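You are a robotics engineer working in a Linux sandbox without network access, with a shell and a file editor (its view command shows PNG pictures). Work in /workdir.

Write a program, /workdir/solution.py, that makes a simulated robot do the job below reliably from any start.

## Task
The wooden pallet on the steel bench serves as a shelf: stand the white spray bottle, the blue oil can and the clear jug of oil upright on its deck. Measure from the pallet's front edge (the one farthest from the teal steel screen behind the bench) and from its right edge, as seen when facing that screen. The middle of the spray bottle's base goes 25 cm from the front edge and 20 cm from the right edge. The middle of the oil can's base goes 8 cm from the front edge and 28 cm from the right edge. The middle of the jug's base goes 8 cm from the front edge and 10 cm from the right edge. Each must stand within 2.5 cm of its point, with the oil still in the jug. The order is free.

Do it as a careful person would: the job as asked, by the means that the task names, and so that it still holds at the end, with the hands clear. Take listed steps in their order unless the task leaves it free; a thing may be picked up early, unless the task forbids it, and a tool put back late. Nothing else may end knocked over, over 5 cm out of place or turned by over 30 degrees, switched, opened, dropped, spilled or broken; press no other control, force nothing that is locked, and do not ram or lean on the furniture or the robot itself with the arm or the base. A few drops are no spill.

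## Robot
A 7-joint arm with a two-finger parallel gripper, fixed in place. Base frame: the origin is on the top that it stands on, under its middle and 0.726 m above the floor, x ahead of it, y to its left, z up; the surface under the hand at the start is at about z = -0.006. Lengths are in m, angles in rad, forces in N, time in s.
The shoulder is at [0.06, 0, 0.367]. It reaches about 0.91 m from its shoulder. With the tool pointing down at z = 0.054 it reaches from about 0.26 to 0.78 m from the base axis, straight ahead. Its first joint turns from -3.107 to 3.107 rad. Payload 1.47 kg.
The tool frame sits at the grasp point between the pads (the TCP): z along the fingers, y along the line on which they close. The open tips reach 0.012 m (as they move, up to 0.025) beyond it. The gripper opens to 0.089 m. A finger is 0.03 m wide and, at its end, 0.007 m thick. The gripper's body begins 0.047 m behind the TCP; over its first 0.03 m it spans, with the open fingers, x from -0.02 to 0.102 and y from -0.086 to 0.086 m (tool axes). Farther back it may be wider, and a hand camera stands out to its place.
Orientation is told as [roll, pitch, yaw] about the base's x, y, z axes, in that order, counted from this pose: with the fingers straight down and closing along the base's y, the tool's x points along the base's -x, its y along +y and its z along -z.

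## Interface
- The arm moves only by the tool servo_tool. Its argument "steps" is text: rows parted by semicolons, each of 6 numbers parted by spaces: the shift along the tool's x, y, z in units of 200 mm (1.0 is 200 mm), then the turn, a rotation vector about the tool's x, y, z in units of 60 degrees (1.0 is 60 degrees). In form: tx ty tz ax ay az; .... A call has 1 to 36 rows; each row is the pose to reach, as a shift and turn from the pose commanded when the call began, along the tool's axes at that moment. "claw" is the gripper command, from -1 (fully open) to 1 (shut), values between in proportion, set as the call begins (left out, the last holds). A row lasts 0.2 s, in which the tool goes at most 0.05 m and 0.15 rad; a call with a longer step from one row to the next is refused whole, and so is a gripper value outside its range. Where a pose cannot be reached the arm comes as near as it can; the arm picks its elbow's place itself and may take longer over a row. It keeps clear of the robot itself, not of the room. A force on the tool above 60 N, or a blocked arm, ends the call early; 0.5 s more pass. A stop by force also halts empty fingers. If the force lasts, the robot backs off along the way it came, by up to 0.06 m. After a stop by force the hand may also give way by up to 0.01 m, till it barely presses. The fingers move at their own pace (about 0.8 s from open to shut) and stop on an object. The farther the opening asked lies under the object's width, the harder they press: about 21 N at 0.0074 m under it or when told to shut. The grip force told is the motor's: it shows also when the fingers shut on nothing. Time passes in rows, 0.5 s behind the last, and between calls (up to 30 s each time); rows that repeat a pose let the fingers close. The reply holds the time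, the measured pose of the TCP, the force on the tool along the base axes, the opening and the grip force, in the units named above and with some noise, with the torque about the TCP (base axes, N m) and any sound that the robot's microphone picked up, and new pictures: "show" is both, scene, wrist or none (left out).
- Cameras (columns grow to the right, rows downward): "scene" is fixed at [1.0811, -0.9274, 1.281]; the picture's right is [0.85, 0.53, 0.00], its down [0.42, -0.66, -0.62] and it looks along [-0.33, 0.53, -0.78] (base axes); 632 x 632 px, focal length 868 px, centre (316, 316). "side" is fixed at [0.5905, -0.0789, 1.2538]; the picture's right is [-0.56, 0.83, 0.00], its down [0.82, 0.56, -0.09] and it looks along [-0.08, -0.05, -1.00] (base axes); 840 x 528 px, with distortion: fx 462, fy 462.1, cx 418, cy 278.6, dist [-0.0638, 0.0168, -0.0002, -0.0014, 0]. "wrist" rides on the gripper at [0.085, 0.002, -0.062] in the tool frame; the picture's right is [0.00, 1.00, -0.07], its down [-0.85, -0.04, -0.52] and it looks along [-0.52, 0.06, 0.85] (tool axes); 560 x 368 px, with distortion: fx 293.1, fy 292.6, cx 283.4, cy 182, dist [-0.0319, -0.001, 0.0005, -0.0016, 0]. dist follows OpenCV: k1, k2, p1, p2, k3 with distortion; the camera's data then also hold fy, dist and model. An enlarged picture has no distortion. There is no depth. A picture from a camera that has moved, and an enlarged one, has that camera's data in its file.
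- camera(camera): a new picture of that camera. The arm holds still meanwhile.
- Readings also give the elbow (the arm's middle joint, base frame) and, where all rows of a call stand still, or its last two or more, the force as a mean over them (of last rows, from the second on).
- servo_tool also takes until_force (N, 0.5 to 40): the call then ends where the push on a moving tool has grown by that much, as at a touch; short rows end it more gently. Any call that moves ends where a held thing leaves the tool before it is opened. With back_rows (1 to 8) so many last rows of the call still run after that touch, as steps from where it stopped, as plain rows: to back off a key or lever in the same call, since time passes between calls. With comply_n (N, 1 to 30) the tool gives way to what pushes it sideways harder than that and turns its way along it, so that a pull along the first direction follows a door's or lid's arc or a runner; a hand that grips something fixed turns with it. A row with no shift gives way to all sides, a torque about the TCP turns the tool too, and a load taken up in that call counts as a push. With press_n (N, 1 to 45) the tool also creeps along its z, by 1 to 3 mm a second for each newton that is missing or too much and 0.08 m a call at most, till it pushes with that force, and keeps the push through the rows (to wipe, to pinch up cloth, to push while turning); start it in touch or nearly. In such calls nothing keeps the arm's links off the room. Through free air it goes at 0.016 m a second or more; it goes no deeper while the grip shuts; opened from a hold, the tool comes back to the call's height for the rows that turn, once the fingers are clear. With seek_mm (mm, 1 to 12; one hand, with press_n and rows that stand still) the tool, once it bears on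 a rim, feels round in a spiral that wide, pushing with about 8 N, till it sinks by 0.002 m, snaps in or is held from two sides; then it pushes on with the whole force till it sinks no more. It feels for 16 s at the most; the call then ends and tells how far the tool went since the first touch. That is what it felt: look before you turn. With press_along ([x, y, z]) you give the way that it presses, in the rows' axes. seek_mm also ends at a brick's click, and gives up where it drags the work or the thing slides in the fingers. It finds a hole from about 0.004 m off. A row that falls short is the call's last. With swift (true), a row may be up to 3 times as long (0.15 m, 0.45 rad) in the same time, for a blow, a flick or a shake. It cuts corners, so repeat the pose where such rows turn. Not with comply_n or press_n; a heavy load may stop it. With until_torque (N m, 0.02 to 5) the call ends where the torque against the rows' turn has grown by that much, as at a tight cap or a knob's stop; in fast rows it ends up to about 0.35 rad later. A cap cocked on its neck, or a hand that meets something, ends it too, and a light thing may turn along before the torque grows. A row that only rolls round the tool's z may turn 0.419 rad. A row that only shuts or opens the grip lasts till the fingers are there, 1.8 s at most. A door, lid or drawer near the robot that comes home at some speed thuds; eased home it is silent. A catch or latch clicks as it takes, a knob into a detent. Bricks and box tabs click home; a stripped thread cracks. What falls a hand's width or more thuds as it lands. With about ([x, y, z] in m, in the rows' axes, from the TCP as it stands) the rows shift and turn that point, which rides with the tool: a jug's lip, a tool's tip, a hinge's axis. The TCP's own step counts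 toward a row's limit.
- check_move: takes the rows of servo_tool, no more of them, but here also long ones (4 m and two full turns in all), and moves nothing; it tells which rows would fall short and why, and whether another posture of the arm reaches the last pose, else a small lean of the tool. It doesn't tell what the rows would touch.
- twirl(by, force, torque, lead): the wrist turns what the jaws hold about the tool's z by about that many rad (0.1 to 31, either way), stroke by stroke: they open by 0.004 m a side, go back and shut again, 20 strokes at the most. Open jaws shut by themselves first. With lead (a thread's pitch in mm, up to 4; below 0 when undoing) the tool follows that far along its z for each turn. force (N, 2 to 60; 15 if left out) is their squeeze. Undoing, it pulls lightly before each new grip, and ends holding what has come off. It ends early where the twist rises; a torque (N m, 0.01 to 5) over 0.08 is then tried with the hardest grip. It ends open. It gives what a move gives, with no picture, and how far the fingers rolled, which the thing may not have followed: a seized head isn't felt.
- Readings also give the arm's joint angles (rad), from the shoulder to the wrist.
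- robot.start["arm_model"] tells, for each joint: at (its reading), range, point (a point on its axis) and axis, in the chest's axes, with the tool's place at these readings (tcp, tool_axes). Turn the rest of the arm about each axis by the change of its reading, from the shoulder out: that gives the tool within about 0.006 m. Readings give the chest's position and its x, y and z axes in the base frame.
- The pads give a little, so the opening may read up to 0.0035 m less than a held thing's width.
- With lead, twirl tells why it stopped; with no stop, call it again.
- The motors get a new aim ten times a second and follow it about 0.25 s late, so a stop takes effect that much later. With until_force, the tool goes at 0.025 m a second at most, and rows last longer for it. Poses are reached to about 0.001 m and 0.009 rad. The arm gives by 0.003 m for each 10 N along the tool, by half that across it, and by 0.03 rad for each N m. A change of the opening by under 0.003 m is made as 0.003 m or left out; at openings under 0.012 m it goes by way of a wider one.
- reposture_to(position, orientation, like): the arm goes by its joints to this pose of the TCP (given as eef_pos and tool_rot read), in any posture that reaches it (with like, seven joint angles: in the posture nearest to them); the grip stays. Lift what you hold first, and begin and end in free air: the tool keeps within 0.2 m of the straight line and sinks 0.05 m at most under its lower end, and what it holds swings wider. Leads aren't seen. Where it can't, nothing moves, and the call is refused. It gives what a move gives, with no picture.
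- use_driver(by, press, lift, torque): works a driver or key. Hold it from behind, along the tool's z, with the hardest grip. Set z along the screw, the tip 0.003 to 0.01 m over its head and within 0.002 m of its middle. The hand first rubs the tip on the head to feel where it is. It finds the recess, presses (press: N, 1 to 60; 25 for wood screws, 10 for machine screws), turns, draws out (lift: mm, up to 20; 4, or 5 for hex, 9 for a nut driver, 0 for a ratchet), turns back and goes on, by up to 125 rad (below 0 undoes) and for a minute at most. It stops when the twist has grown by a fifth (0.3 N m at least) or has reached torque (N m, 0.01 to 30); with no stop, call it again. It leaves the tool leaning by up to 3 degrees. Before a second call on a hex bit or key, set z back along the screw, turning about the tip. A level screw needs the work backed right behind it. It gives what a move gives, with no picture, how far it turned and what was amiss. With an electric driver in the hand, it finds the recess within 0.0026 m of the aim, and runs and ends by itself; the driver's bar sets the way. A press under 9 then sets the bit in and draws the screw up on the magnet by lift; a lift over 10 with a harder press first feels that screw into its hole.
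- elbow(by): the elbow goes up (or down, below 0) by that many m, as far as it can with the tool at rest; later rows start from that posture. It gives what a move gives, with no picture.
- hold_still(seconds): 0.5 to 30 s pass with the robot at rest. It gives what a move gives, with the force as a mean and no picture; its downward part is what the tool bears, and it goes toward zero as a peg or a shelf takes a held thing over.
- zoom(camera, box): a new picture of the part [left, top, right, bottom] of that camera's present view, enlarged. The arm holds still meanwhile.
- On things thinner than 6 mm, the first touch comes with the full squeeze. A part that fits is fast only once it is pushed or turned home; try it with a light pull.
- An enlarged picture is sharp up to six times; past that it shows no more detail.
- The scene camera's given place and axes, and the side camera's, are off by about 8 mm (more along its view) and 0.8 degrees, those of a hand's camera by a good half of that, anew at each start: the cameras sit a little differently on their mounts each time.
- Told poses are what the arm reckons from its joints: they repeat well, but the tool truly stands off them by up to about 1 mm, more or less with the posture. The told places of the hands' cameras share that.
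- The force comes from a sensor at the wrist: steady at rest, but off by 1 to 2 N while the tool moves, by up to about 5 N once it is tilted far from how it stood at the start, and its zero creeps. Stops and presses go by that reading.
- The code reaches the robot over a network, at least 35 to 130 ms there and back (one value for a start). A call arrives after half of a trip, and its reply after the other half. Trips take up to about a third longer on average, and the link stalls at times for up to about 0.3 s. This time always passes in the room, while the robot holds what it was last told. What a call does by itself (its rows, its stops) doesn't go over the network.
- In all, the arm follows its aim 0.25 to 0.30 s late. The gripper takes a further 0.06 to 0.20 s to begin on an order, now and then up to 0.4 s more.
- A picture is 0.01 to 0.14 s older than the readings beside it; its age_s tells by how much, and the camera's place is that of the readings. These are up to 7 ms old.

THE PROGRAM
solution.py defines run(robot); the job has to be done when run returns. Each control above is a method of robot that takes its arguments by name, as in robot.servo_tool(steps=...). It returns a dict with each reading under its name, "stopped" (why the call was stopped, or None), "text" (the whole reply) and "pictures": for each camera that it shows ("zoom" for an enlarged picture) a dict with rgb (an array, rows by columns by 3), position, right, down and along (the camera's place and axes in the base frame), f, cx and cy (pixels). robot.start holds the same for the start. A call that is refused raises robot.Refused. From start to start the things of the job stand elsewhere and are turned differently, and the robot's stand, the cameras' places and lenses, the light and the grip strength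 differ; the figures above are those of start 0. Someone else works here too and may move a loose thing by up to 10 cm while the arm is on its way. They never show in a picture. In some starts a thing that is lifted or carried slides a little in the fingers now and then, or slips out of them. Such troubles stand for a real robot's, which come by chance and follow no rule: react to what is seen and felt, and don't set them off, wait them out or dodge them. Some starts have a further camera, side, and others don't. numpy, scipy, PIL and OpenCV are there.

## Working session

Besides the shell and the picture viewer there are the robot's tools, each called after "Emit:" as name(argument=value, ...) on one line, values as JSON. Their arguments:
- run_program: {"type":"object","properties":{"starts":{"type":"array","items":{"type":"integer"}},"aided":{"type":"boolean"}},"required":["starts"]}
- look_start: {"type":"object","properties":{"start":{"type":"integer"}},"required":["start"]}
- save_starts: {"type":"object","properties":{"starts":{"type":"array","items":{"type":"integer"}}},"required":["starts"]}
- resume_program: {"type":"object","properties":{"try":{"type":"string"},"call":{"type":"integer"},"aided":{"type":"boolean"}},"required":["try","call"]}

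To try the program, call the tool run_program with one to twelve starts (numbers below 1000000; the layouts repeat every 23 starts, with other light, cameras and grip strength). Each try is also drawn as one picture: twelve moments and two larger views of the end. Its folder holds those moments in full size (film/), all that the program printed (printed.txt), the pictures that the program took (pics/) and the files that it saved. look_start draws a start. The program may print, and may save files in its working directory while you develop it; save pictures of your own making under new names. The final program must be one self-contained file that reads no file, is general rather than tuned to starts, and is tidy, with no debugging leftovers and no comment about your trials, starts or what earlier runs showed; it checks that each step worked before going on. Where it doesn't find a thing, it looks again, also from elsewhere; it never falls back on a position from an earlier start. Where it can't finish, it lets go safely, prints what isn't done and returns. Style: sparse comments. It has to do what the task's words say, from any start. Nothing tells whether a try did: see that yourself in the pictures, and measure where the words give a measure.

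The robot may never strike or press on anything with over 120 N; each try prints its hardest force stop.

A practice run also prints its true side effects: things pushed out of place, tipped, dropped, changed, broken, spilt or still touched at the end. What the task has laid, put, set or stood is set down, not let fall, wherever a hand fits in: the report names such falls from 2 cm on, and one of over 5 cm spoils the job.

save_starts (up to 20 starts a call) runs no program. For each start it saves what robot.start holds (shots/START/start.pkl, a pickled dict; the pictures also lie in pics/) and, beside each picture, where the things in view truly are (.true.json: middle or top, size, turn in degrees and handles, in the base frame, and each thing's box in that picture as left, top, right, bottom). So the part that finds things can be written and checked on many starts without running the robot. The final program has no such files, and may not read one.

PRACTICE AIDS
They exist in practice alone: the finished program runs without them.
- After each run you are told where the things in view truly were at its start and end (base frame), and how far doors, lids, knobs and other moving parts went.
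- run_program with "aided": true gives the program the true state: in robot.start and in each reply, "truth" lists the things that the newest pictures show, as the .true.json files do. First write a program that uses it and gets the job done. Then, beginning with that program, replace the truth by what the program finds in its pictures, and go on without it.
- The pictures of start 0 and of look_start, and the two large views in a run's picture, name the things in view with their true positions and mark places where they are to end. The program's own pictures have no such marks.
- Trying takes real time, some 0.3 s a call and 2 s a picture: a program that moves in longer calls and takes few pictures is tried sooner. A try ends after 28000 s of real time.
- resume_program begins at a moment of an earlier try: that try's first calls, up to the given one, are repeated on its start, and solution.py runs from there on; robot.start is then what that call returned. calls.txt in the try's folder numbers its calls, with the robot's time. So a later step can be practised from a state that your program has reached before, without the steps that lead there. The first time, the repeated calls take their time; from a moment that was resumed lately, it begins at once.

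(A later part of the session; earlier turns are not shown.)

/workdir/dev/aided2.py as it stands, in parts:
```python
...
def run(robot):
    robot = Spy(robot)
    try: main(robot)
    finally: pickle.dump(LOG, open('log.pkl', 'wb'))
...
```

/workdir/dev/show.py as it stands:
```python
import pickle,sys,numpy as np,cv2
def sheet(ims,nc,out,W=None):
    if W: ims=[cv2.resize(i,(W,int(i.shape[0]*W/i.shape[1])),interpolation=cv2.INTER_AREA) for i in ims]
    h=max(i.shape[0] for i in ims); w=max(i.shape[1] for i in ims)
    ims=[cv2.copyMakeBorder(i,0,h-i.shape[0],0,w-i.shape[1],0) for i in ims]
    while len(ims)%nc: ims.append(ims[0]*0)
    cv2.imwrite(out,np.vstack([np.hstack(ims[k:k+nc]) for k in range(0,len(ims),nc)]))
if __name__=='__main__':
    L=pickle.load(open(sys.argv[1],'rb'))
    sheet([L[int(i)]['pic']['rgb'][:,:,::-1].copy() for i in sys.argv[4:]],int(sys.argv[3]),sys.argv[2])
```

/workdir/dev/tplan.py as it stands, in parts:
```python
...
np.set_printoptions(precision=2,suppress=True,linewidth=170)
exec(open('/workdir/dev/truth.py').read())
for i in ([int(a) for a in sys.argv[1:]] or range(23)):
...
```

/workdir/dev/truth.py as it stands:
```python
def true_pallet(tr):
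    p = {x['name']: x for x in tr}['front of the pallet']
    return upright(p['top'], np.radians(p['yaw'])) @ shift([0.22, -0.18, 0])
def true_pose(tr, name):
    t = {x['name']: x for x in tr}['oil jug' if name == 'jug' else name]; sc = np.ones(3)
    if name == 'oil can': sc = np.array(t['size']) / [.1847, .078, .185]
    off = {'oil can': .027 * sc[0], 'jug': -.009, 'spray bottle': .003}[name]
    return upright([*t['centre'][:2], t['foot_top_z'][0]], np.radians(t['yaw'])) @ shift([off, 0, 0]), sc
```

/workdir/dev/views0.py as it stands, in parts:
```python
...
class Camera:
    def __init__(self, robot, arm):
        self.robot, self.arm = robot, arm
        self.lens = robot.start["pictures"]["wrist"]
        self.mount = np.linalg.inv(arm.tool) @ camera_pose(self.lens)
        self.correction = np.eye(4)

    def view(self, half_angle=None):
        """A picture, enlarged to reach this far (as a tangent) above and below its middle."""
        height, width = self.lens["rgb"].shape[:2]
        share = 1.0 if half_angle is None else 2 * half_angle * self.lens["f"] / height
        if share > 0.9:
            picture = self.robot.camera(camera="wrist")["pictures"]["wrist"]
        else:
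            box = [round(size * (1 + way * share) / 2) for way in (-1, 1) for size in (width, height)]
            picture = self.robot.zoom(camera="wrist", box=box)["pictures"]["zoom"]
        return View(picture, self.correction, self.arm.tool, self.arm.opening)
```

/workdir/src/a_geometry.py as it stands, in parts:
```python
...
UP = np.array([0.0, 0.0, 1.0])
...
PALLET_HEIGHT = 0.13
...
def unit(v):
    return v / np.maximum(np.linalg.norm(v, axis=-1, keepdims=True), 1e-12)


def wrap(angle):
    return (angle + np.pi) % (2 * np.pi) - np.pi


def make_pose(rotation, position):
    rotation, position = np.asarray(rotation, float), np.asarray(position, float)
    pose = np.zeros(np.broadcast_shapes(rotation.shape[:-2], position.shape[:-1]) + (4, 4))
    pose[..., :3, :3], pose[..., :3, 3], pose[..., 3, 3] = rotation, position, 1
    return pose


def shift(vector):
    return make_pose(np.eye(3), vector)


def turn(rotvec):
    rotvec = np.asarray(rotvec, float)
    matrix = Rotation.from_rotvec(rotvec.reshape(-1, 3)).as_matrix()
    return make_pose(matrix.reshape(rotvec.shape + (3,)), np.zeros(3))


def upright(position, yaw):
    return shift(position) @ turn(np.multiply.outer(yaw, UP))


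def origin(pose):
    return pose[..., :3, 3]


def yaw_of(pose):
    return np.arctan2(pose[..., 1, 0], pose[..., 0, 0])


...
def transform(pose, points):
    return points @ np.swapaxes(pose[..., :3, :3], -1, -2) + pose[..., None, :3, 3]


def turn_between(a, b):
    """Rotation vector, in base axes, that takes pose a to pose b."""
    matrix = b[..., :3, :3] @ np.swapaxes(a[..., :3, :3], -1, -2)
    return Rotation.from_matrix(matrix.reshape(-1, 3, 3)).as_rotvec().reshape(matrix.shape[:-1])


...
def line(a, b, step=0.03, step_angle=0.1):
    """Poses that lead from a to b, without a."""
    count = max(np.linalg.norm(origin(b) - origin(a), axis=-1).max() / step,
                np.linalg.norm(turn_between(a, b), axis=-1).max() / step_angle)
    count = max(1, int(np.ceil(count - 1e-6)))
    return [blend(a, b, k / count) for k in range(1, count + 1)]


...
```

View /workdir/v/a.jpg

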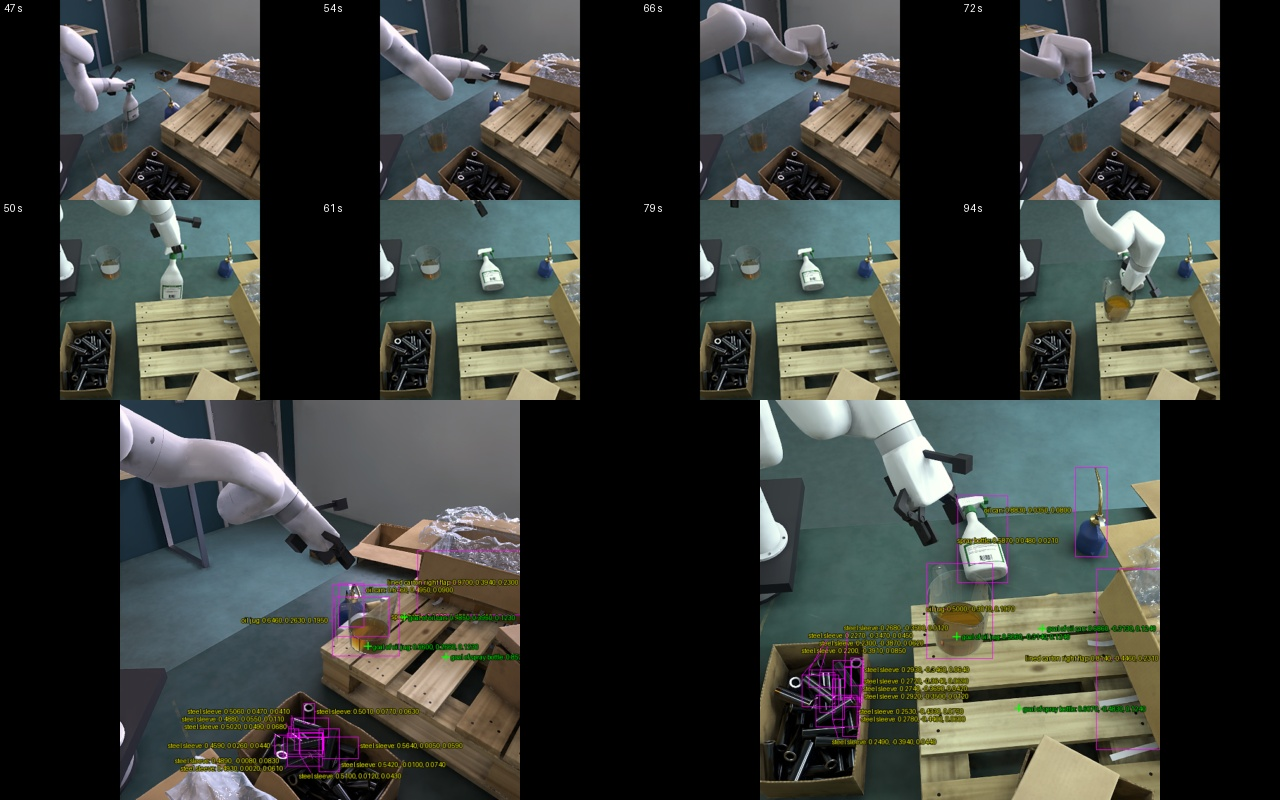

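```bash
cd /workdir && cat > src/d_views.py <<'E'


# ---------------------------------------------------------------- the hand camera

def camera_pose(picture):
    rotation = Rotation.from_matrix(np.array([picture["right"], picture["down"], picture["along"]]).T)
    return make_pose(rotation.as_matrix(), picture["position"])


def sample(image, pixels):
    flat = pixels.reshape(-1, 2).astype(np.float32)
    padded = np.pad(flat, ((0, 1024 - len(flat) % 1024), (0, 0))).reshape(-1, 1024, 2)
    values = cv2.remap(image, padded, None, cv2.INTER_LINEAR)
    return values.reshape(-1, *image.shape[2:])[:len(flat)].reshape(pixels.shape[:-1] + image.shape[2:])


class View:
    def __init__(self, picture, correction, tool, opening):
        self.rgb = np.ascontiguousarray(picture["rgb"], np.uint8)
        self.focal = picture["f"]
        self.centre = np.array([picture["cx"], picture["cy"]]) - 0.5
        if picture.get("dist") is not None:
            lens, ideal = (np.array([[self.focal, 0, self.centre[0]], [0, fy, self.centre[1]], [0, 0, 1]])
                           for fy in (picture["fy"], self.focal))
            self.rgb = cv2.undistort(self.rgb, lens, np.array(picture["dist"]), None, ideal)
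        self.place(camera_pose(picture) @ correction)

        free = np.pad(np.ones(np.subtract(self.rgb.shape[:2], 8), np.float32), 4)
        for side in (1, -1):
            finger = [(x, side * (opening / 2 + y), z) for x in (-0.02, 0.02)
                      for y, z in ((-0.005, 0.028), (0.013, 0.028), (-0.012, -0.05), (0.045, -0.05))]
            outline = self.project(transform(tool, np.array(finger)))
            cv2.fillConvexPoly(free, cv2.convexHull(outline.astype(np.int32)), 0)
        self.free = free

    def place(self, pose):
        self.pose, self.inverse = pose, np.linalg.inv(pose)

    def project(self, points):
        local = transform(self.inverse, points)
        return self.centre + self.focal * local[..., :2] / np.maximum(local[..., 2:], 1e-3)

    def rays(self, pixels):
        return np.c_[(pixels - self.centre) / self.focal, np.ones(len(pixels))] @ self.pose[:3, :3].T

    def on_level(self, pixels, height):
        rays = self.rays(pixels)
        return origin(self.pose) + rays * (height - self.pose[2, 3]) / rays[:, 2:]


class Camera:
    def __init__(self, robot, arm):
        self.robot, self.arm = robot, arm
        self.lens = robot.start["pictures"]["wrist"]
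        self.mount = np.linalg.inv(arm.tool) @ camera_pose(self.lens)
        self.correction = np.eye(4)

    def view(self, half_angle=None):
        """A picture, enlarged to reach this far (as a tangent) above and below its middle."""
        height, width = self.lens["rgb"].shape[:2]
        share = 1.0 if half_angle is None else 2 * half_angle * self.lens["f"] / height
        if share > 0.9:
            picture = self.robot.camera(camera="wrist")["pictures"]["wrist"]
        else:
            box = [round(size * (1 + way * share) / 2) for way in (-1, 1) for size in (width, height)]
            picture = self.robot.zoom(camera="wrist", box=box)["pictures"]["zoom"]
        return View(picture, self.correction, self.arm.tool, self.arm.opening)
E
cat > dev/env.py <<'E'
import pickle,glob,sys,time,os
sys.path.insert(0,'/workdir/dev')
from show import sheet
exec(''.join(open(f).read() for f in sorted(glob.glob('/workdir/src/[a-e]*.py'))))
exec(open('/workdir/dev/truth.py').read())
np.set_printoptions(precision=2,suppress=True,linewidth=200)
LOGS=sorted(p for p in glob.glob('/workdir/runs/*/log.pkl') if p.split('/')[-2][:3]>='008' and '008_start5' not in p and '008_start13' not in p)
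def load(p): return [l for l in pickle.load(open(p,'rb')) if l['cam']=='wrist']
def nm(p): return p.split('/')[-2].replace('_start','_')
def mk(l,c=np.eye(4)):
    v=View(l['pic'],c,l['tool'],l['w']); v.log=l; return v
E
cat > dev/tcol.py <<'E'
exec(open('/workdir/dev/env.py').read())
def col(v,P):
    u=v.project(P); ok=sample(v.free,u)>.99
    if ok.mean()<.5: return None
    return np.median(sample(v.rgb,u[ok]),axis=0)
def f(c):
    if c is None: return ' '*16
    l=np.log(c+4.); return '%3d %5.2f %5.2f|'%(c.mean(),l[0]-l[2],l[1]-(l[0]+l[2])/2)
print('deck bench white green blue oil  (mean, r-b, g-m)')
for p in LOGS:
    L=load(p)
    for tag in ('pallet','spray bottle','oil can','jug'):
        l=[l for l in L if l['tag']==tag][0]; v=mk(l); tr=l['truth']; pal=true_pallet(tr)
        g=np.array(list(product(np.linspace(-.35,-.02,12),np.linspace(.01,.07,4),[0])))
        S,_=true_pose(tr,'spray bottle'); C,sc=true_pose(tr,'oil can'); J,_=true_pose(tr,'jug')
        d=unit((origin(v.pose)-origin(C))*[1,1,0])
        print('%-8s %-6s'%(nm(p),tag[:6]),f(col(v,transform(pal,g))),f(col(v,transform(pal,g*[1,-2,1]+[0,-.05,-.13]))),f(col(v,transform(S,np.array([[x,y,.267] for x in (-.03,-.01,.01) for y in (-.004,.004)])))),
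          f(col(v,transform(S,np.array([[-.052,0,.26]])))),f(col(v,origin(C)[None]+d*.037+[0,0,.05])),f(col(v,transform(J,np.array([[0,0,.048]])))))
E
python3 dev/tcol.py
```

```text
deck bench white green blue oil  (mean, r-b, g-m)
008_4    pallet 146  0.25  0.08|  92 -0.08  0.11| 178 -0.00  0.03|  42  0.11  0.62| 120  0.07  0.06|                 
008_4    spray  162  0.26  0.07| 110 -0.11  0.13| 191 -0.00  0.02|  72 -0.04  0.26| 129  0.08  0.06|                 
008_4    oil ca                   56 -0.19  0.18|                                    50 -0.90 -0.03|                 
008_4    jug                                                                                          35  0.86  0.29|
009_0    pallet 182  0.31  0.03|  82 -0.04  0.10| 162 -0.06  0.02|                   48 -0.67 -0.07|                 
009_0    spray  165  0.32  0.08|  78 -0.19  0.11| 234 -0.01 -0.00| 128 -0.09  0.32|  42 -0.95 -0.06|                 
009_0    oil ca                                                                      48 -0.74 -0.05|                 
009_0    jug                                                                                          38  0.98  0.36|
009_13   pallet 161  0.28  0.02|  72 -0.12  0.03|                                                     49  0.38  0.04|
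009_13   spray                    69 -0.24  0.05| 218 -0.03 -0.05| 120 -0.04  0.23|  36 -0.95 -0.07|  33  0.87  0.24|
009_13   oil ca                                                                      41 -0.71 -0.05|                 
009_13   jug                      72 -0.27  0.05|                                                     31  0.88  0.23|
009_5    pallet 170  0.24  0.08|  98 -0.22  0.03|                                    41 -0.74 -0.09|                 
009_5    spray                                    250  0.03 -0.00| 101 -0.16  0.69|                                  
009_5    oil ca                  103 -0.28  0.00|                                    58 -0.72 -0.11|                 
009_5    jug                                                                                          45  1.08  0.37|
009_6    pallet 140  0.22  0.13|  67 -0.22  0.17|                                    32 -0.86  0.01|                 
009_6    spray                                    172 -0.05  0.06| 104 -0.08  0.33|  35 -1.03  0.05|                 
009_6    oil ca                   67 -0.21  0.16|                                    36 -0.78 -0.01|                 
009_6    jug                                                                                          31  0.92  0.39|
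010_107  pallet 122  0.34  0.07|  52 -0.28  0.10|                                    27 -0.63 -0.12|                 
010_107  spray                    56 -0.27  0.06| 196  0.07 -0.04|  50 -0.14  0.63|  29 -0.94 -0.10|                 
010_107  oil ca                                                                      37 -0.64 -0.14|                 
010_107  jug                                                                                          32  1.10  0.33|
010_17   pallet 144  0.17  0.09|                                                                                     
010_17   spray  135  0.18  0.09|  70 -0.31  0.11| 188 -0.13  0.02| 236 -0.03  0.04| 175 -0.20  0.00|                 
010_17   oil ca                                                                     110 -0.59 -0.05|                 
010_17   jug                                                                                          35  0.63  0.21|
010_208  pallet 201  0.11  0.04| 101 -0.34  0.09|                                                                    
010_208  spray                    97 -0.35  0.13| 236 -0.10  0.00|  99 -0.27  0.56|                                  
010_208  oil ca                                                                      48 -0.69 -0.04|                 
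010_208  jug                                                                                          42  0.63  0.18|
010_309  pallet 150  0.34  0.02|  70 -0.33  0.01|                                    71  0.17 -0.07|                 
010_309  spray                    62 -0.32  0.09| 210 -0.02 -0.06|  87 -0.11  0.53|  60 -0.73 -0.18|                 
010_309  oil ca                   65 -0.28  0.05|  90 -0.49 -0.13| 121  0.40  0.02|  73 -0.74 -0.20|                 
010_309  jug                                                                                          40  0.98  0.29|
010_410  pallet 187  0.26 -0.00|  87 -0.22 -0.00|                                    53 -0.79 -0.23|  53  0.43  0.02|
010_410  spray                                    241  0.02 -0.06| 139 -0.14  0.25|  50 -0.88 -0.21|                 
010_410  oil ca                                                                      70 -0.67 -0.23|                 
010_410  jug                      99 -0.22 -0.03|                                                     50  0.89  0.23|
010_511  pallet 178  0.14 -0.00|  75 -0.32 -0.07|                                    44 -1.07 -0.14|                 
010_511  spray                                    150 -0.21 -0.07|  94 -0.38 -0.04|                   39  0.66  0.21|
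010_511  oil ca                   66 -0.34 -0.07|                                    51 -0.98 -0.20|                 
010_511  jug                                                                                          34  0.87  0.28|
010_612  pallet 164  0.22  0.05|  79 -0.22  0.02|  99 -0.14  0.03|  95 -0.13  0.45|  38 -0.83 -0.05|  72  0.21  0.03|
010_612  spray                    76 -0.17  0.03| 217 -0.04 -0.02| 122 -0.07  0.25|  39 -0.79 -0.04|  61  0.09  0.05|
010_612  oil ca                                                                      46 -0.74 -0.09|                 
010_612  jug                                                                                          43  0.76  0.28|
010_713  pallet 172  0.26  0.12|  91 -0.29  0.18|                                                                    
010_713  spray                    89 -0.25  0.17| 202 -0.05  0.04| 126 -0.16  0.39|                                  
010_713  oil ca                                                                      53 -0.84 -0.01|                 
010_713  jug                                                                                          34  0.94  0.32|
```

```bash
cd /workdir && cat > dev/tcal.py <<'E'
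exec(open('/workdir/dev/env.py').read())
def match_rays(views):
    sift=cv2.SIFT_create(1500,contrastThreshold=0.02); F=[]
    for v in views:
        k,d=sift.detectAndCompute(cv2.cvtColor(v.rgb,cv2.COLOR_RGB2GRAY),v.free.astype(np.uint8))
        F.append((np.array([x.pt for x in k])-0.25,d))
    out=[]
    for (i,(pa,da)),(j,(pb,db)) in combinations(enumerate(F),2):
        if len(pa)<10 or len(pb)<10: continue
        m=np.array([(a.queryIdx,a.trainIdx) for a,b in cv2.BFMatcher().knnMatch(da,db,k=2) if a.distance<.75*b.distance]).reshape(-1,2)
        if len(m)<8: continue
        A,B=views[i],views[j]
        ra,rb=unit(A.rays(pa[m[:,0]])),unit(B.rays(pb[m[:,1]]))
        n=unit(np.cross(origin(B.pose)-origin(A.pose),ra)); ok=np.abs((n*rb).sum(1))<.04
        if ok.sum()>=8: out.append((A,B,ra[ok]@A.pose[:3,:3],rb[ok]@B.pose[:3,:3]))
    return out
def cal(M):
    def res(x,w=True):
        c=shift(x[:3]*.004)@turn(x[3:]*.008); R=[x]
        for A,B,a,b in M:
            pa,pb=A.pose@c,B.pose@c; ra,rb=a@pa[:3,:3].T,b@pb[:3,:3].T; t=origin(pb)-origin(pa)
            na,nb=np.cross(t,ra),np.cross(t,rb)
            R.append((na*rb).sum(1)/np.sqrt((na**2).sum(1)+(nb**2).sum(1))/.002)
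        return np.concatenate(R)
    x=least_squares(res,np.zeros(6),loss='soft_l1').x
    x=least_squares(res,x,loss='cauchy').x
    return shift(x[:3]*.004)@turn(x[3:]*.008),x,np.median(np.abs(res(x)))*2
def tri(M,c):
    P=[]
    for A,B,a,b in M:
        if not(A.log['tag']=='pallet'==B.log['tag']): continue
        pa,pb=A.pose@c,B.pose@c; ra,rb=a@pa[:3,:3].T,b@pb[:3,:3].T; t=origin(pb)-origin(pa); n=np.cross(ra,rb)
        s=(np.cross(t,rb)*n).sum(1)/(n**2).sum(1); P.append(origin(pa)+ra*s[:,None])
    return np.vstack(P)
if __name__=='__main__':
  for p in LOGS:
    L=load(p); V=[mk(l) for l in L if l['tag'] in('survey','pallet')]; t0=time.time()
    if len(sys.argv)>1: V+=[mk(l) for l in L if l['tag']=='spray bottle'][:2]
    M=match_rays(V); c,x,r=cal(M); pal=true_pallet(L[0]['truth']); o=[]
    for cc in (np.eye(4),c):
        P=transform(np.linalg.inv(pal),tri(M,cc)); m=(P[:,0]<0)&(P[:,0]>-.38)&(P[:,1]>0)&(P[:,1]<.3)&(abs(P[:,2])<.015); o.append(np.median(P[m,2])*1e3)
    print(nm(p),len(M),sum(len(m[2]) for m in M),x[:3]*4,np.degrees(x[3:]*.008),'res %.2f mrad'%r,'deck',np.array(o),m.sum(),'%.1fs'%(time.time()-t0))
E
OMP_NUM_THREADS=1 python3 dev/tcal.py; python3 -c "
exec(open('/workdir/dev/env.py').read())
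L=load(LOGS[1])
for i in (0,9): print({k:v for k,v in L[i]['pic'].items() if k!='rgb'})"
```

```text
008_4 14 527 [ 4.53 -0.48  0.08] [0.06 0.04 0.07] res 0.73 mrad deck [-0.89  0.51] 156 0.5s
009_0 18 1203 [ 2.07  1.81 -8.86] [ 0.18 -0.15 -0.17] res 0.68 mrad deck [ 0.63 -0.79] 240 0.5s
009_13 12 543 [-0.39 -0.03  4.16] [-0.25  0.06 -0.16] res 1.12 mrad deck [ 2.86 -0.44] 169 0.4s
009_5 15 851 [ 0.66 -1.99  6.59] [0.19 0.14 0.35] res 0.65 mrad deck [-5.15  1.63] 190 0.5s
009_6 15 656 [ 0.9  -1.57  4.31] [ 0.22  0.04 -0.47] res 0.64 mrad deck [-8.56 -1.57] 163 0.4s
010_107 20 615 [ 4.19 -1.85  1.28] [0.66 0.35 0.29] res 0.93 mrad deck [-9.59 -1.18] 156 0.5s
010_17 14 415 [-5.94 -1.9   9.6 ] [-0.41  0.6  -0.22] res 1.00 mrad deck [1.86 0.4 ] 127 0.6s
010_208 21 976 [  0.92  -0.63 -10.54] [-0.21 -0.16  0.  ] res 0.90 mrad deck [ 1.17 -0.41] 238 0.6s
010_309 22 959 [ -1.28   1.33 -11.36] [ 0.06  0.23 -0.42] res 0.67 mrad deck [2.05 0.01] 255 0.5s
010_410 12 942 [-3.82 -0.88  5.5 ] [0.05 0.02 0.46] res 0.68 mrad deck [-2.93 -0.3 ] 332 0.5s
010_511 16 853 [-6.8   2.2  19.73] [ 0.17 -0.66 -0.41] res 0.65 mrad deck [-3.95 -6.49] 194 0.5s
010_612 21 1118 [-0.66 -3.95 -2.98] [-0.04 -0.39  0.2 ] res 0.42 mrad deck [-8.45 -0.33] 267 0.5s
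010_713 21 1117 [-0.84 -5.1   6.8 ] [ 0.06  0.07 -0.04] res 0.80 mrad deck [-12.13   0.74] 285 0.5s
{'position': array([ 0.14, -0.51,  0.72]), 'right': array([-0.99, -0.13,  0.06]), 'down': array([-0.13,  0.99, -0.04]), 'along': array([-0.05, -0.05, -1.  ]), 'f': 293.1, 'cx': 283.4, 'cy': 182.0, 'fy': 292.6, 'dist': array([-0.03, -0.  ,  0.  , -0.  ,  0.  ]), 'model': 'radial', 'age_s': 0.072}
{'position': array([0.6 , 0.  , 0.44]), 'right': array([-0.15, -0.93,  0.34]), 'down': array([-0.98,  0.18,  0.07]), 'along': array([-0.12, -0.33, -0.94]), 'f': 316.0, 'cx': 282.4, 'cy': 182.5, 'age_s': 0.096}
```

```bash
cd /workdir && cat > dev/t2.py <<'E'
__name__='x'
exec(open('/workdir/dev/tcal.py').read())
ims=[]
for p in (LOGS[11],LOGS[8]):
    L=load(p); V=[mk(l) for l in L if l['tag'] in('survey','pallet')]
    c,x,r=cal(match_rays(V))
    A=[mk(l,c) for l in L if l['w']>.088 and 'dist' in l['pic']]
    v=A[0]; im=np.mean([a.rgb for a in A],axis=0); im=(255*(im/255)**.6).astype(np.uint8); K=5
    im=cv2.resize(im[:,:,::-1],None,fx=K,fy=K,interpolation=cv2.INTER_CUBIC)
    for s in (1,-1):
        P=np.array([(x,s*(.0444+y),z) for x in (-.015,.015) for y in (0,.007) for z in (.012,-.025)]); u=(v.project(transform(v.log['tool'],P))+.5)*K-.5
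        for i,j in combinations(range(8),2):
            if bin(i^j).count('1')==1: cv2.line(im,tuple(u[i].round().astype(int)),tuple(u[j].round().astype(int)),(0,255,255),1)
        m=u.mean(0).astype(int); ims.append(im[m[1]-330:m[1]+250,m[0]-330:m[0]+330])
sheet(ims,2,'v/a.jpg')
E
python3 dev/t2.py
```

```text
(no output)
```

View /workdir/v/a.jpg

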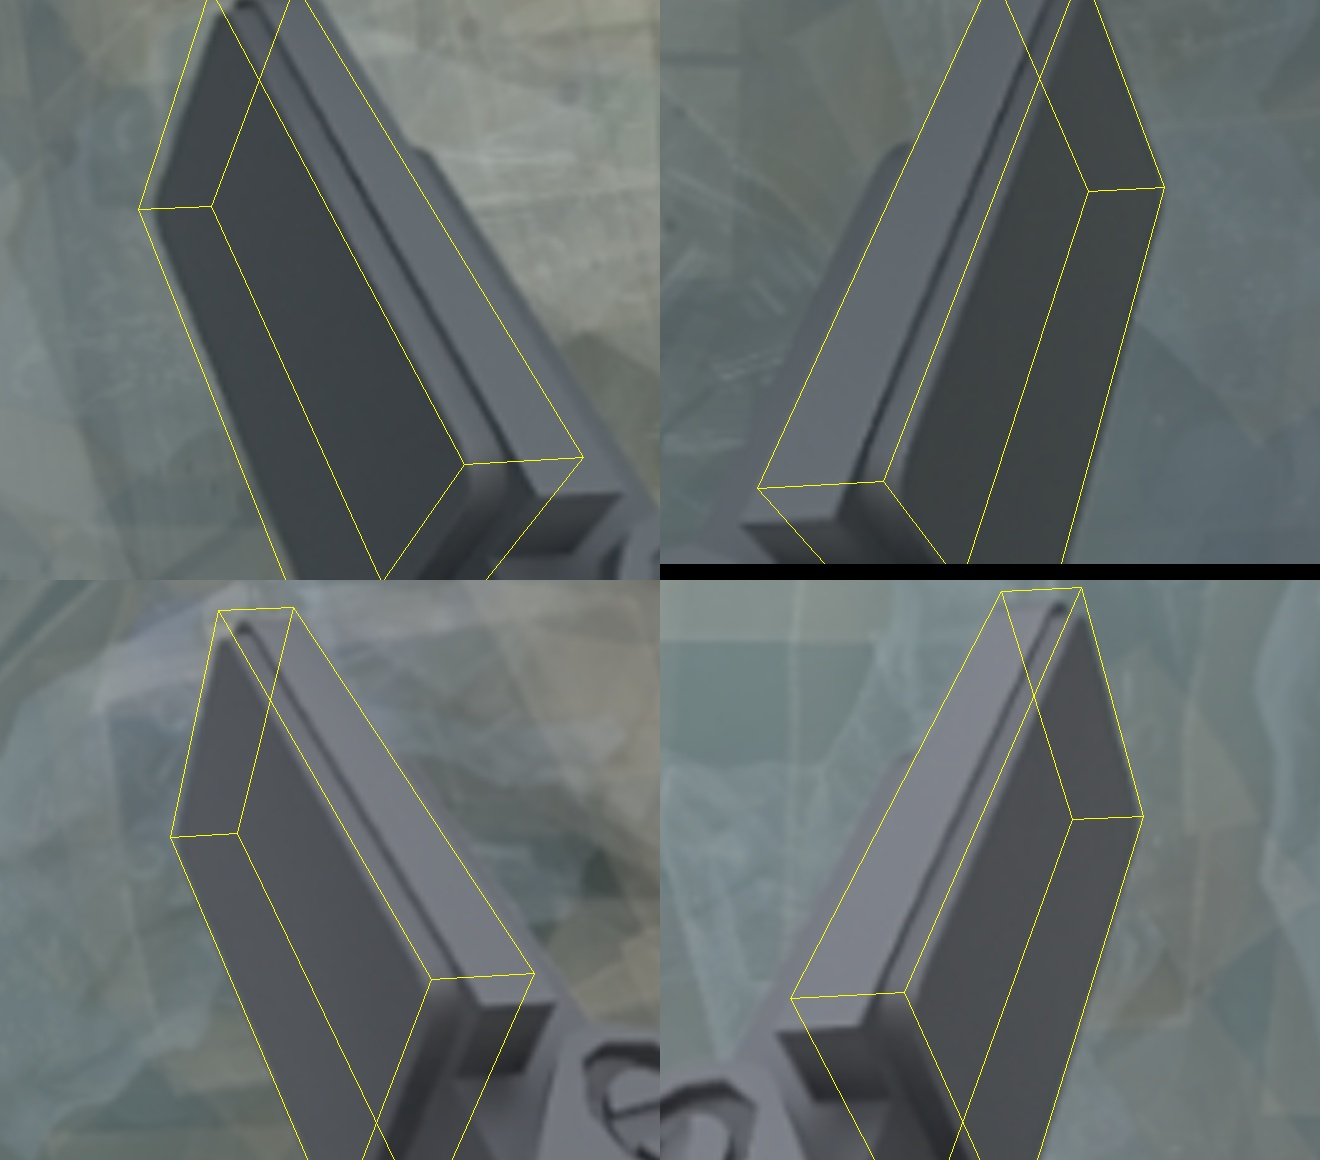

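```bash
cd /workdir && python3 - <<'E'
p='src/d_views.py'; s=open(p).read()
s=s.replace('''class View:
''','''def blurred(image, sigma):
    return cv2.GaussianBlur(image, (0, 0), sigma)


def tints(rgb):
    """Log brightness, warmth (red over blue) and greenness. A colour cast only shifts them."""
    red, green, blue = np.moveaxis(np.log(rgb.astype(np.float32) + 4), -1, 0)
    return np.stack([(red + green + blue) / 3, red - blue, green - (red + blue) / 2], axis=-1)


def edge_field(rgb):
    """Edges as vectors at twice their angle, about 1 long however strong their contrast."""
    image = blurred(np.log(rgb.astype(np.float32) + 40), 0.7)
    dx, dy = (cv2.Sobel(image, -1, *order, scale=1 / 8) for order in ((1, 0), (0, 1)))
    energy = (dx ** 2 + dy ** 2).sum(2)
    field = np.dstack([(dx ** 2 - dy ** 2).sum(2), 2 * (dx * dy).sum(2)])
    return field / (2.2 * blurred(energy, 2.5) + 3 * np.median(energy))[..., None]


def colour_field(tint):
    """How much each pixel is like each of COLOURS, from -1 to 1."""
    light, warmth, green = np.moveaxis(tint, -1, 0)

    def within(*margins):
        return np.clip(np.min(margins, axis=0), -1, 1)

    like = {"white": within((0.14 - np.abs(warmth + 0.01)) / 0.05, (0.09 - np.abs(green)) / 0.03, (light - 4.45) / 0.25),
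            "green": within((green - 0.21) / 0.06, (0.45 - np.abs(warmth)) / 0.1, (light - 3.2) / 0.3),
            "blue": within((-warmth - green - 0.58) / 0.12, (0.04 - green) / 0.05, (light - 2.9) / 0.3),
            "oil": within((warmth - 0.48) / 0.12, (green - 0.16) / 0.05, (4.7 - light) / 0.2)}
    like["label"] = np.maximum(like["white"], like["green"])
    return {colour: np.ascontiguousarray(image, np.float32) for colour, image in like.items()}


class View:
''')
s=s.replace('def __init__(self, picture, correction, tool, opening):','def __init__(self, picture, tool, opening):')
s=s.replace('''        self.place(camera_pose(picture) @ correction)
''','''        self.tool, self.opening, self.told = tool, opening, camera_pose(picture)
        self.tint = tints(blurred(self.rgb.astype(np.float32), 0.8))
        self.adjust(np.eye(4), np.zeros(3))
''')
s=s.replace('''        self.free = free

    def place(self, pose):
        self.pose, self.inverse = pose, np.linalg.inv(pose)
''','''        self.free = free
        self.raw_edges = edge_field(self.rgb)
        edges = self.raw_edges * free[..., None]
        self.edges = {"sharp": edges, "soft": 2.5 * blurred(edges, 2.5)}

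    def adjust(self, correction, cast):
        self.pose = self.told @ correction
        self.inverse = np.linalg.inv(self.pose)
        self.colours = colour_field(self.tint - cast)

    def edge_match(self, edges, strokes):
        """How well short strokes (..., 2, 3) run along edges of the picture."""
        ends = self.project(strokes.reshape(-1, 3)).reshape(strokes.shape[:-1] + (2,))
        dx, dy = np.moveaxis(ends[..., 1, :] - ends[..., 0, :], -1, 0)
        found = sample(edges, (ends[..., 0, :] + ends[..., 1, :]) / 2)
        return (found[..., 0] * (dy ** 2 - dx ** 2) - found[..., 1] * 2 * dx * dy) / (dx ** 2 + dy ** 2 + 1e-9)
''')
s=s.replace('''        self.correction = np.eye(4)
''','''        self.correction, self.cast = np.eye(4), np.zeros(3)
''')
s=s.replace('''        return View(picture, self.correction, self.arm.tool, self.arm.opening)
''','''        view = View(picture, self.arm.tool, self.arm.opening)
        view.adjust(self.correction, self.cast)
        return view
''')
open(p,'w').write(s)
E
cat > src/e1_calibrate.py <<'E'


def climb(score, spread, draws=1500, rounds=12, brood=200):
    """The parameters with the highest score, and that score, by ever narrower random draws about zero."""
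    random, spread = np.random.default_rng(0), np.asarray(spread, float)
    tries = np.vstack([0 * spread, spread * random.standard_normal((draws, len(spread)))])
    scores = score(tries)
    for step in range(rounds):
        kept = np.argsort(-scores)[:24]
        a, b, c = tries[kept[random.integers(len(kept), size=(3, brood))]]
        young = a + 0.5 * (b - c) + 0.3 * 0.75 ** step * spread * random.standard_normal(a.shape)
        tries, scores = np.vstack([tries[kept], young]), np.r_[scores[kept], score(young)]
    return tries[np.argmax(scores)], scores.max()


def strokes_along(spacing, *corners):
    points = [np.linspace(a, b, 2 + int(np.linalg.norm(np.subtract(b, a)) / spacing))
              for a, b in zip(corners, corners[1:])]
    return np.vstack([np.stack([run[:-1], run[1:]], axis=1) for run in points])


def posed(poses, strokes):
    return transform(poses, strokes.reshape(-1, 3)).reshape(poses.shape[:-2] + strokes.shape)


def matching_rays(views):
    """For pairs of views, the rays of the features that both show, in each camera's axes."""
    sift, features, pairs = cv2.SIFT_create(1500, contrastThreshold=0.02), [], []
    for view in views:
        points, looks = sift.detectAndCompute(cv2.cvtColor(view.rgb, cv2.COLOR_RGB2GRAY), view.free.astype(np.uint8))
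        if len(points) > 10:
            features.append((view, unit(view.rays(cv2.KeyPoint_convert(points) - 0.25)), looks))
    for (a, rays_a, looks_a), (b, rays_b, looks_b) in combinations(features, 2):
        i, j = np.array([(best.queryIdx, best.trainIdx) for best, second in cv2.BFMatcher().knnMatch(looks_a, looks_b, 2)
                         if best.distance < 0.75 * second.distance], int).reshape(-1, 2).T
        meet = np.abs((unit(np.cross(origin(b.pose) - origin(a.pose), rays_a[i])) * rays_b[j]).sum(1)) < 0.05
        if meet.sum() >= 8:
            pairs.append((a, b, rays_a[i[meet]] @ a.pose[:3, :3], rays_b[j[meet]] @ b.pose[:3, :3]))
    return pairs


def mount_correction(views):
    """How the camera truly sits: shifted till the fingers fit their picture, turned till the views agree."""
    def finger_edges(view):
        inner, outer = view.opening / 2, view.opening / 2 + 0.0075
        return np.vstack([posed(view.tool, [1, side, 1] * strokes_along(
            0.003, (-0.015, inner, -0.024), (-0.015, inner, 0.0115), (0.015, inner, 0.0115), (0.015, outer, 0.0115),
            (0.015, outer, -0.004))) for side in (1, -1)])

    def finger_match(offsets):
        return sum(view.edge_match(view.raw_edges, posed(shift(-offsets @ view.told[:3, :3].T), strokes)).mean(1)
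                   for view, strokes in fingers)

    def correction(rotvec):
        return shift(tips) @ turn(rotvec) @ shift(offset - tips)

    def misses(rotvec):
        found = [rotvec / 0.008]
        for a, b, rays_a, rays_b in pairs:
            pose_a, pose_b = a.told @ correction(rotvec), b.told @ correction(rotvec)
            rays_a, rays_b = rays_a @ pose_a[:3, :3].T, rays_b @ pose_b[:3, :3].T
            across_a, across_b = (np.cross(origin(pose_b) - origin(pose_a), rays) for rays in (rays_a, rays_b))
            found.append((across_a * rays_b).sum(1) / np.sqrt((across_a ** 2 + across_b ** 2).sum(1) + 1e-9) / 0.002)
        return np.concatenate(found)

    for view in views:
        view.adjust(np.eye(4), np.zeros(3))
    fingers, pairs = [(view, finger_edges(view)) for view in views], matching_rays(views)
    offset = climb(finger_match, [0.003, 0.003, 0.007], draws=4000)[0]
    tips = origin(views[0].inverse @ views[0].tool)
    return correction(least_squares(misses, np.zeros(3), loss="cauchy", x_scale=0.008).x)
E
cat > src/e2_pallet.py <<'E'


# ---------------------------------------------------------------- finding the pallet

WOOD_TINT = np.array([0.0, 0.28, 0.07])
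BOARDS = ((0.0, 0.085), (0.091, 0.18), (0.22, 0.305))  # from the front edge


def spot_pallet(views, cell=0.008, reach=1.4):
    """The pallet, roughly, and how well its boards match a map of bright, warm surfaces at the deck's height."""
    axis = np.arange(-reach, reach, cell)
    grid = np.dstack([*np.meshgrid(axis, axis), np.full((len(axis), len(axis)), PALLET_HEIGHT - 0.005)])
    total, weight = np.zeros((2,) + grid.shape[:2], np.float32)
    for view in views:
        pixels = view.project(grid)
        light, warmth, _ = np.moveaxis(sample(view.tint, pixels), -1, 0)
        seen = sample(view.free, pixels)
        total += seen * (np.tanh(1.5 * (light - 4.5)) + np.tanh(6 * warmth))
        weight += seen
    chart = total / (weight + 1e-3)

    x, y = np.meshgrid(np.arange(-45, 6) * cell, np.arange(-8, 43) * cell)
    pattern = (np.any([(near < y) & (y < far) for near, far in BOARDS], axis=0) & (x < 0)).astype(np.float32)
    found = []
    for yaw in range(0, 360, 3):
        rotation = cv2.getRotationMatrix2D((reach / cell, reach / cell), yaw, 1)
        match = cv2.matchTemplate(cv2.warpAffine(chart, rotation, chart.shape), pattern, cv2.TM_CCOEFF_NORMED)
        _, quality, _, (column, row) = cv2.minMaxLoc(match)
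        found.append((turn(np.radians(yaw) * UP) @ shift(grid[row, column] - [x[0, 0], y[0, 0], 0]), quality))
    return max(found, key=lambda entry: entry[1])


def fit_pallet(views, pallet):
    """The pallet as its front and right edges show it, and how well they match."""
    sides = [strokes_along(0.005, (-0.34, 0, 0), (0, 0, 0)), strokes_along(0.003, (0, 0, 0), (0, BOARDS[1][1], 0))]

    def poses(changes):
        return pallet @ upright(changes[..., :3], changes[..., 3])

    for kind, spread in (("soft", 0.009), ("sharp", 0.002)):
        change, quality = climb(lambda changes: np.mean(
            [view.edge_match(view.edges[kind], posed(poses(changes), side)).mean(1) for view in views for side in sides],
            axis=0), spread * np.array([1, 1, 0.7, 3]), draws=3000)
        pallet = poses(change)
    return pallet, quality


def colour_cast(views, pallet):
    points = transform(pallet, np.array(list(product(np.linspace(-0.34, -0.02, 20), (0.02, 0.06, 0.11, 0.16), [0]))))
    tint = np.vstack([sample(view.tint, view.project(points))[sample(view.free, view.project(points)) > 0.99]
                      for view in views])
    return (np.median(tint, axis=0) - WOOD_TINT) * [0, 1, 1]
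E
python3 - <<'E'
p='/workdir/dev/env.py'; s=open(p).read()
s=s[:s.index('def mk')]+'''def mk(l,c=None):
    v=View(l['pic'],l['tool'],l['w']); v.log=l
    if c: v.adjust(*c[:2])
    return v
def calib(p,redo=False):
    f=p.replace('log.pkl','cal.pkl')
    if os.path.exists(f) and not redo: return pickle.load(open(f,'rb'))
    L=load(p); S=[mk(l) for l in L if l['tag']=='survey'][:5]; P=[mk(l) for l in L if l['tag']=='pallet']
    p0,q0=spot_pallet(S); c=mount_correction(S+P)
    for v in S+P: v.adjust(c,np.zeros(3))
    p1,q1=fit_pallet(P,p0); r=(c,colour_cast(S+P,p1),p1,p0,q0,q1); pickle.dump(r,open(f,'wb')); return r
'''
open(p,'w').write(s)
E
cat > dev/tpal.py <<'E'
exec(open('/workdir/dev/env.py').read())
for p in LOGS:
    if len(sys.argv)>1 and not any(a in p for a in sys.argv[1:]): continue
    t0=time.time(); c,cast,p1,p0,q0,q1=calib(p,True); T=true_pallet(load(p)[-1]['truth']); m=shift([-.22,.18,0])
    e=lambda P: np.r_[origin(np.linalg.inv(T@m)@P@m)*1e3,np.degrees(wrap(yaw_of(P)-yaw_of(T)))].round(1)
    print('%-8s'%nm(p),(origin(c)*1e3).round(1),np.degrees(turn_between(np.eye(4),c)),'|',e(p0),'%.2f'%q0,e(p1),'%.2f'%q1,cast[1:],'%.1fs'%(time.time()-t0))
E
OMP_NUM_THREADS=1 python3 dev/tpal.py
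```

```text
008_4    [ 3.4 -0.7  0.8] [0.07 0.19 0.18] | [-666.7 -994.6    3.   156. ] 1.00 [-666.7 -994.6    3.   156. ] 0.00 [nan nan] 2.1s
009_0    [ 1.6  1.2 -7.6] [ 0.13 -0.09 -0.13] | [ 1434.  -1281.8     1.   -162. ] 1.00 [ 1434.  -1281.8     1.   -162. ] 0.00 [nan nan] 2.0s
009_13   [ 0.  -1.2  2. ] [-0.29 -0.   -0.23] | [1778.1 -605.9    5.  -116. ] 1.00 [1778.1 -605.9    5.  -116. ] 0.00 [nan nan] 2.1s
009_5    [-0.1 -1.1  9.5] [0.22 0.22 0.4 ] | [  540.3 -1593.4     4.   -177. ] 1.00 [  540.3 -1593.4     4.   -177. ] 0.00 [nan nan] 2.2s
009_6    [ 1.3 -2.5  3.8] [ 0.15 -0.   -0.48] | [ -249.9 -1128.6    -0.   -178. ] 1.00 [ -249.9 -1128.6    -0.   -178. ] 0.00 [nan nan] 2.1s
010_107  [ 4.1 -2.3  1.3] [0.62 0.36 0.29] | [  888.1 -1579.7    -2.    155. ] 1.00 [  888.1 -1579.7    -2.    155. ] 0.00 [nan nan] 2.2s
010_17   [-4.6 -2.3 10.1] [-0.46  0.4  -0.33] | [ -820.7 -1358.7    -1.    115. ] 1.00 [ -820.7 -1358.7    -1.    115. ] 0.00 [nan nan] 2.1s
010_208  [ -0.3  -0.5 -10.3] [-0.22 -0.01  0.1 ] | [ 968.3 -689.9    0.   149. ] 1.00 [ 968.3 -689.9    0.   149. ] 0.00 [nan nan] 2.2s
010_309  [ -1.2   1.3 -10.7] [ 0.04  0.22 -0.42] | [  851.5 -1652.7     2.    158. ] 1.00 [  851.5 -1652.7     2.    158. ] 0.00 [nan nan] 2.2s
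010_410  [-3.6 -1.4  6.5] [-0.01 -0.    0.42] | [  525.6 -1870.      3.   -132. ] 1.00 [  525.6 -1870.      3.   -132. ] 0.00 [nan nan] 2.1s
010_511  [-8.3 -1.8 12.9] [ 0.08 -0.48 -0.31] | [ -253.6 -1705.8     4.   -174. ] 1.00 [ -253.6 -1705.8     4.   -174. ] 0.00 [nan nan] 2.0s
010_612  [-1.2 -3.8 -2.6] [-0.03 -0.34  0.23] | [ -382.6 -1156.1     4.    147. ] 1.00 [ -382.6 -1156.1     4.    147. ] 0.00 [nan nan] 2.0s
010_713  [-0.2 -4.2  7.8] [ 0.14 -0.03 -0.11] | [   24.6 -1727.3     1.   -156. ] 1.00 [   24.6 -1727.3     1.   -156. ] 0.00 [nan nan] 2.2s
numpy/_core/fromnumeric.py:3860: RuntimeWarning: Mean of empty slice.
  return _methods._mean(a, axis=axis, dtype=dtype,
numpy/_core/_methods.py:136: RuntimeWarning: invalid value encountered in divide
  ret = um.true_divide(
```

```bash
cd /workdir && python3 - <<'E'
p='src/e2_pallet.py'; s=open(p).read()
s=s.replace('''    pattern = (np.any([(near < y) & (y < far) for near, far in BOARDS], axis=0) & (x < 0)).astype(np.float32)
''','''    wood = np.any([(near < y) & (y < far) for near, far in BOARDS], axis=0) & (x < 0)
    around = [(y < 0) & (x < 0), (y > 0) & (x < -0.06) & ~wood, x > 0]
    pattern = (wood / wood.sum() - np.mean([area / area.sum() for area in around], axis=0)).astype(np.float32)
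''').replace('pattern, cv2.TM_CCOEFF_NORMED)','pattern / 4, cv2.TM_CCORR)')
open(p,'w').write(s)
E
OMP_NUM_THREADS=1 python3 dev/tpal.py
```

```text
008_4    [ 3.4 -0.7  0.8] [0.07 0.19 0.18] | [5.5 4.  3.  0. ] 0.41 [-5.6 -3.7 -0.3  0.1] 0.88 [-0.    0.01] 1.9s
009_0    [ 1.6  1.2 -7.6] [ 0.13 -0.09 -0.13] | [-2. -1.  1.  0.] 0.46 [-5.5 -4.9 -1.8  0.4] 0.85 [ 0.04 -0.03] 1.6s
009_13   [ 0.  -1.2  2. ] [-0.29 -0.   -0.23] | [-6.9  4.4  5.  -2. ] 0.50 [-5.5 -3.8 -0.2 -0.3] 1.14 [ 0.01 -0.04] 1.7s
009_5    [-0.1 -1.1  9.5] [0.22 0.22 0.4 ] | [-3.  0.  4.  0.] 0.49 [-4.8 -4.2 -0.9 -0.4] 1.04 [-0.02  0.01] 1.8s
009_6    [ 1.3 -2.5  3.8] [ 0.15 -0.   -0.48] | [50.1  4.1  0.  -1. ] 0.44 [21.  -5.5 -2.1  0.2] 0.60 [-0.04  0.06] 2.0s
010_107  [ 4.1 -2.3  1.3] [0.62 0.36 0.29] | [20.7 -8.4 -2.  -1. ] 0.48 [-4.8 -4.6 -1.2 -0.3] 0.90 [ 0.09 -0.02] 1.9s
010_17   [-4.6 -2.3 10.1] [-0.46  0.4  -0.33] | [ 7.9  7.8 -1.   1. ] 0.52 [-5.4 -5.2 -0.3  0.8] 0.97 [-0.11  0.01] 1.9s
010_208  [ -0.3  -0.5 -10.3] [-0.22 -0.01  0.1 ] | [-3.2  3.6  0.   2. ] 0.45 [-5.  -6.8 -2.1  0.1] 0.88 [-0.11 -0.01] 1.9s
010_309  [ -1.2   1.3 -10.7] [ 0.04  0.22 -0.42] | [21.2  2.7  2.  -1. ] 0.45 [-4.4 -5.  -1.4  0.2] 1.20 [ 0.05 -0.02] 1.8s
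010_410  [-3.6 -1.4  6.5] [-0.01 -0.    0.42] | [2.4 6.8 3.  0. ] 0.46 [-5.8 -5.6 -0.7  0.6] 1.03 [-0.01 -0.07] 1.6s
010_511  [-8.3 -1.8 12.9] [ 0.08 -0.48 -0.31] | [13. 16.  4.  0.] 0.51 [-5.  -2.5  0.4 -0.5] 1.18 [-0.04 -0.06] 1.6s
010_612  [-1.2 -3.8 -2.6] [-0.03 -0.34  0.23] | [7.8 4.  4.  0. ] 0.51 [-5.4 -5.3 -1.  -0.3] 1.23 [-0.05  0.  ] 1.8s
010_713  [-0.2 -4.2  7.8] [ 0.14 -0.03 -0.11] | [ 6. -1.  1.  0.] 0.47 [-4.9 -6.  -2.3  0.4] 0.96 [-0.05  0.05] 1.8s
```

```bash
cd /workdir && cat > dev/t2.py <<'E'
exec(open('/workdir/dev/env.py').read())
ims=[]
for k in (4,5,8):
    p=LOGS[k]; L=load(p); c=calib(p); T=true_pallet(L[-1]['truth'])
    for tag,xr,yr,res in (('survey',(-.45,.2),(-.12,.43),.00125),('pallet',(-.3,.09),(-.04,.29),.00075)):
        V=[mk(l,c) for l in L if l['tag']==tag][:5]
        X,Y=np.meshgrid(np.arange(*xr,res),np.arange(yr[1],yr[0],-res)); G=transform(T,np.dstack([X,Y,0*X]))
        W=[sample(v.free,v.project(G))[...,None] for v in V]
        im=(sum(w*sample(v.rgb,v.project(G)) for v,w in zip(V,W))/(sum(W)+1e-3)).astype(np.uint8)[:,:,::-1].copy()
        im[(abs(X)<res/2)&(np.arange(len(X))[:,None]%6<2)]=(0,0,255); im[(abs(Y)<res/2)&(np.arange(X.shape[1])%6<2)]=(0,0,255)
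        ims.append(im)
sheet(ims[::2]+ims[1::2],3,'v/a.jpg')
E
python3 dev/t2.py
```

```text
(no output)
```

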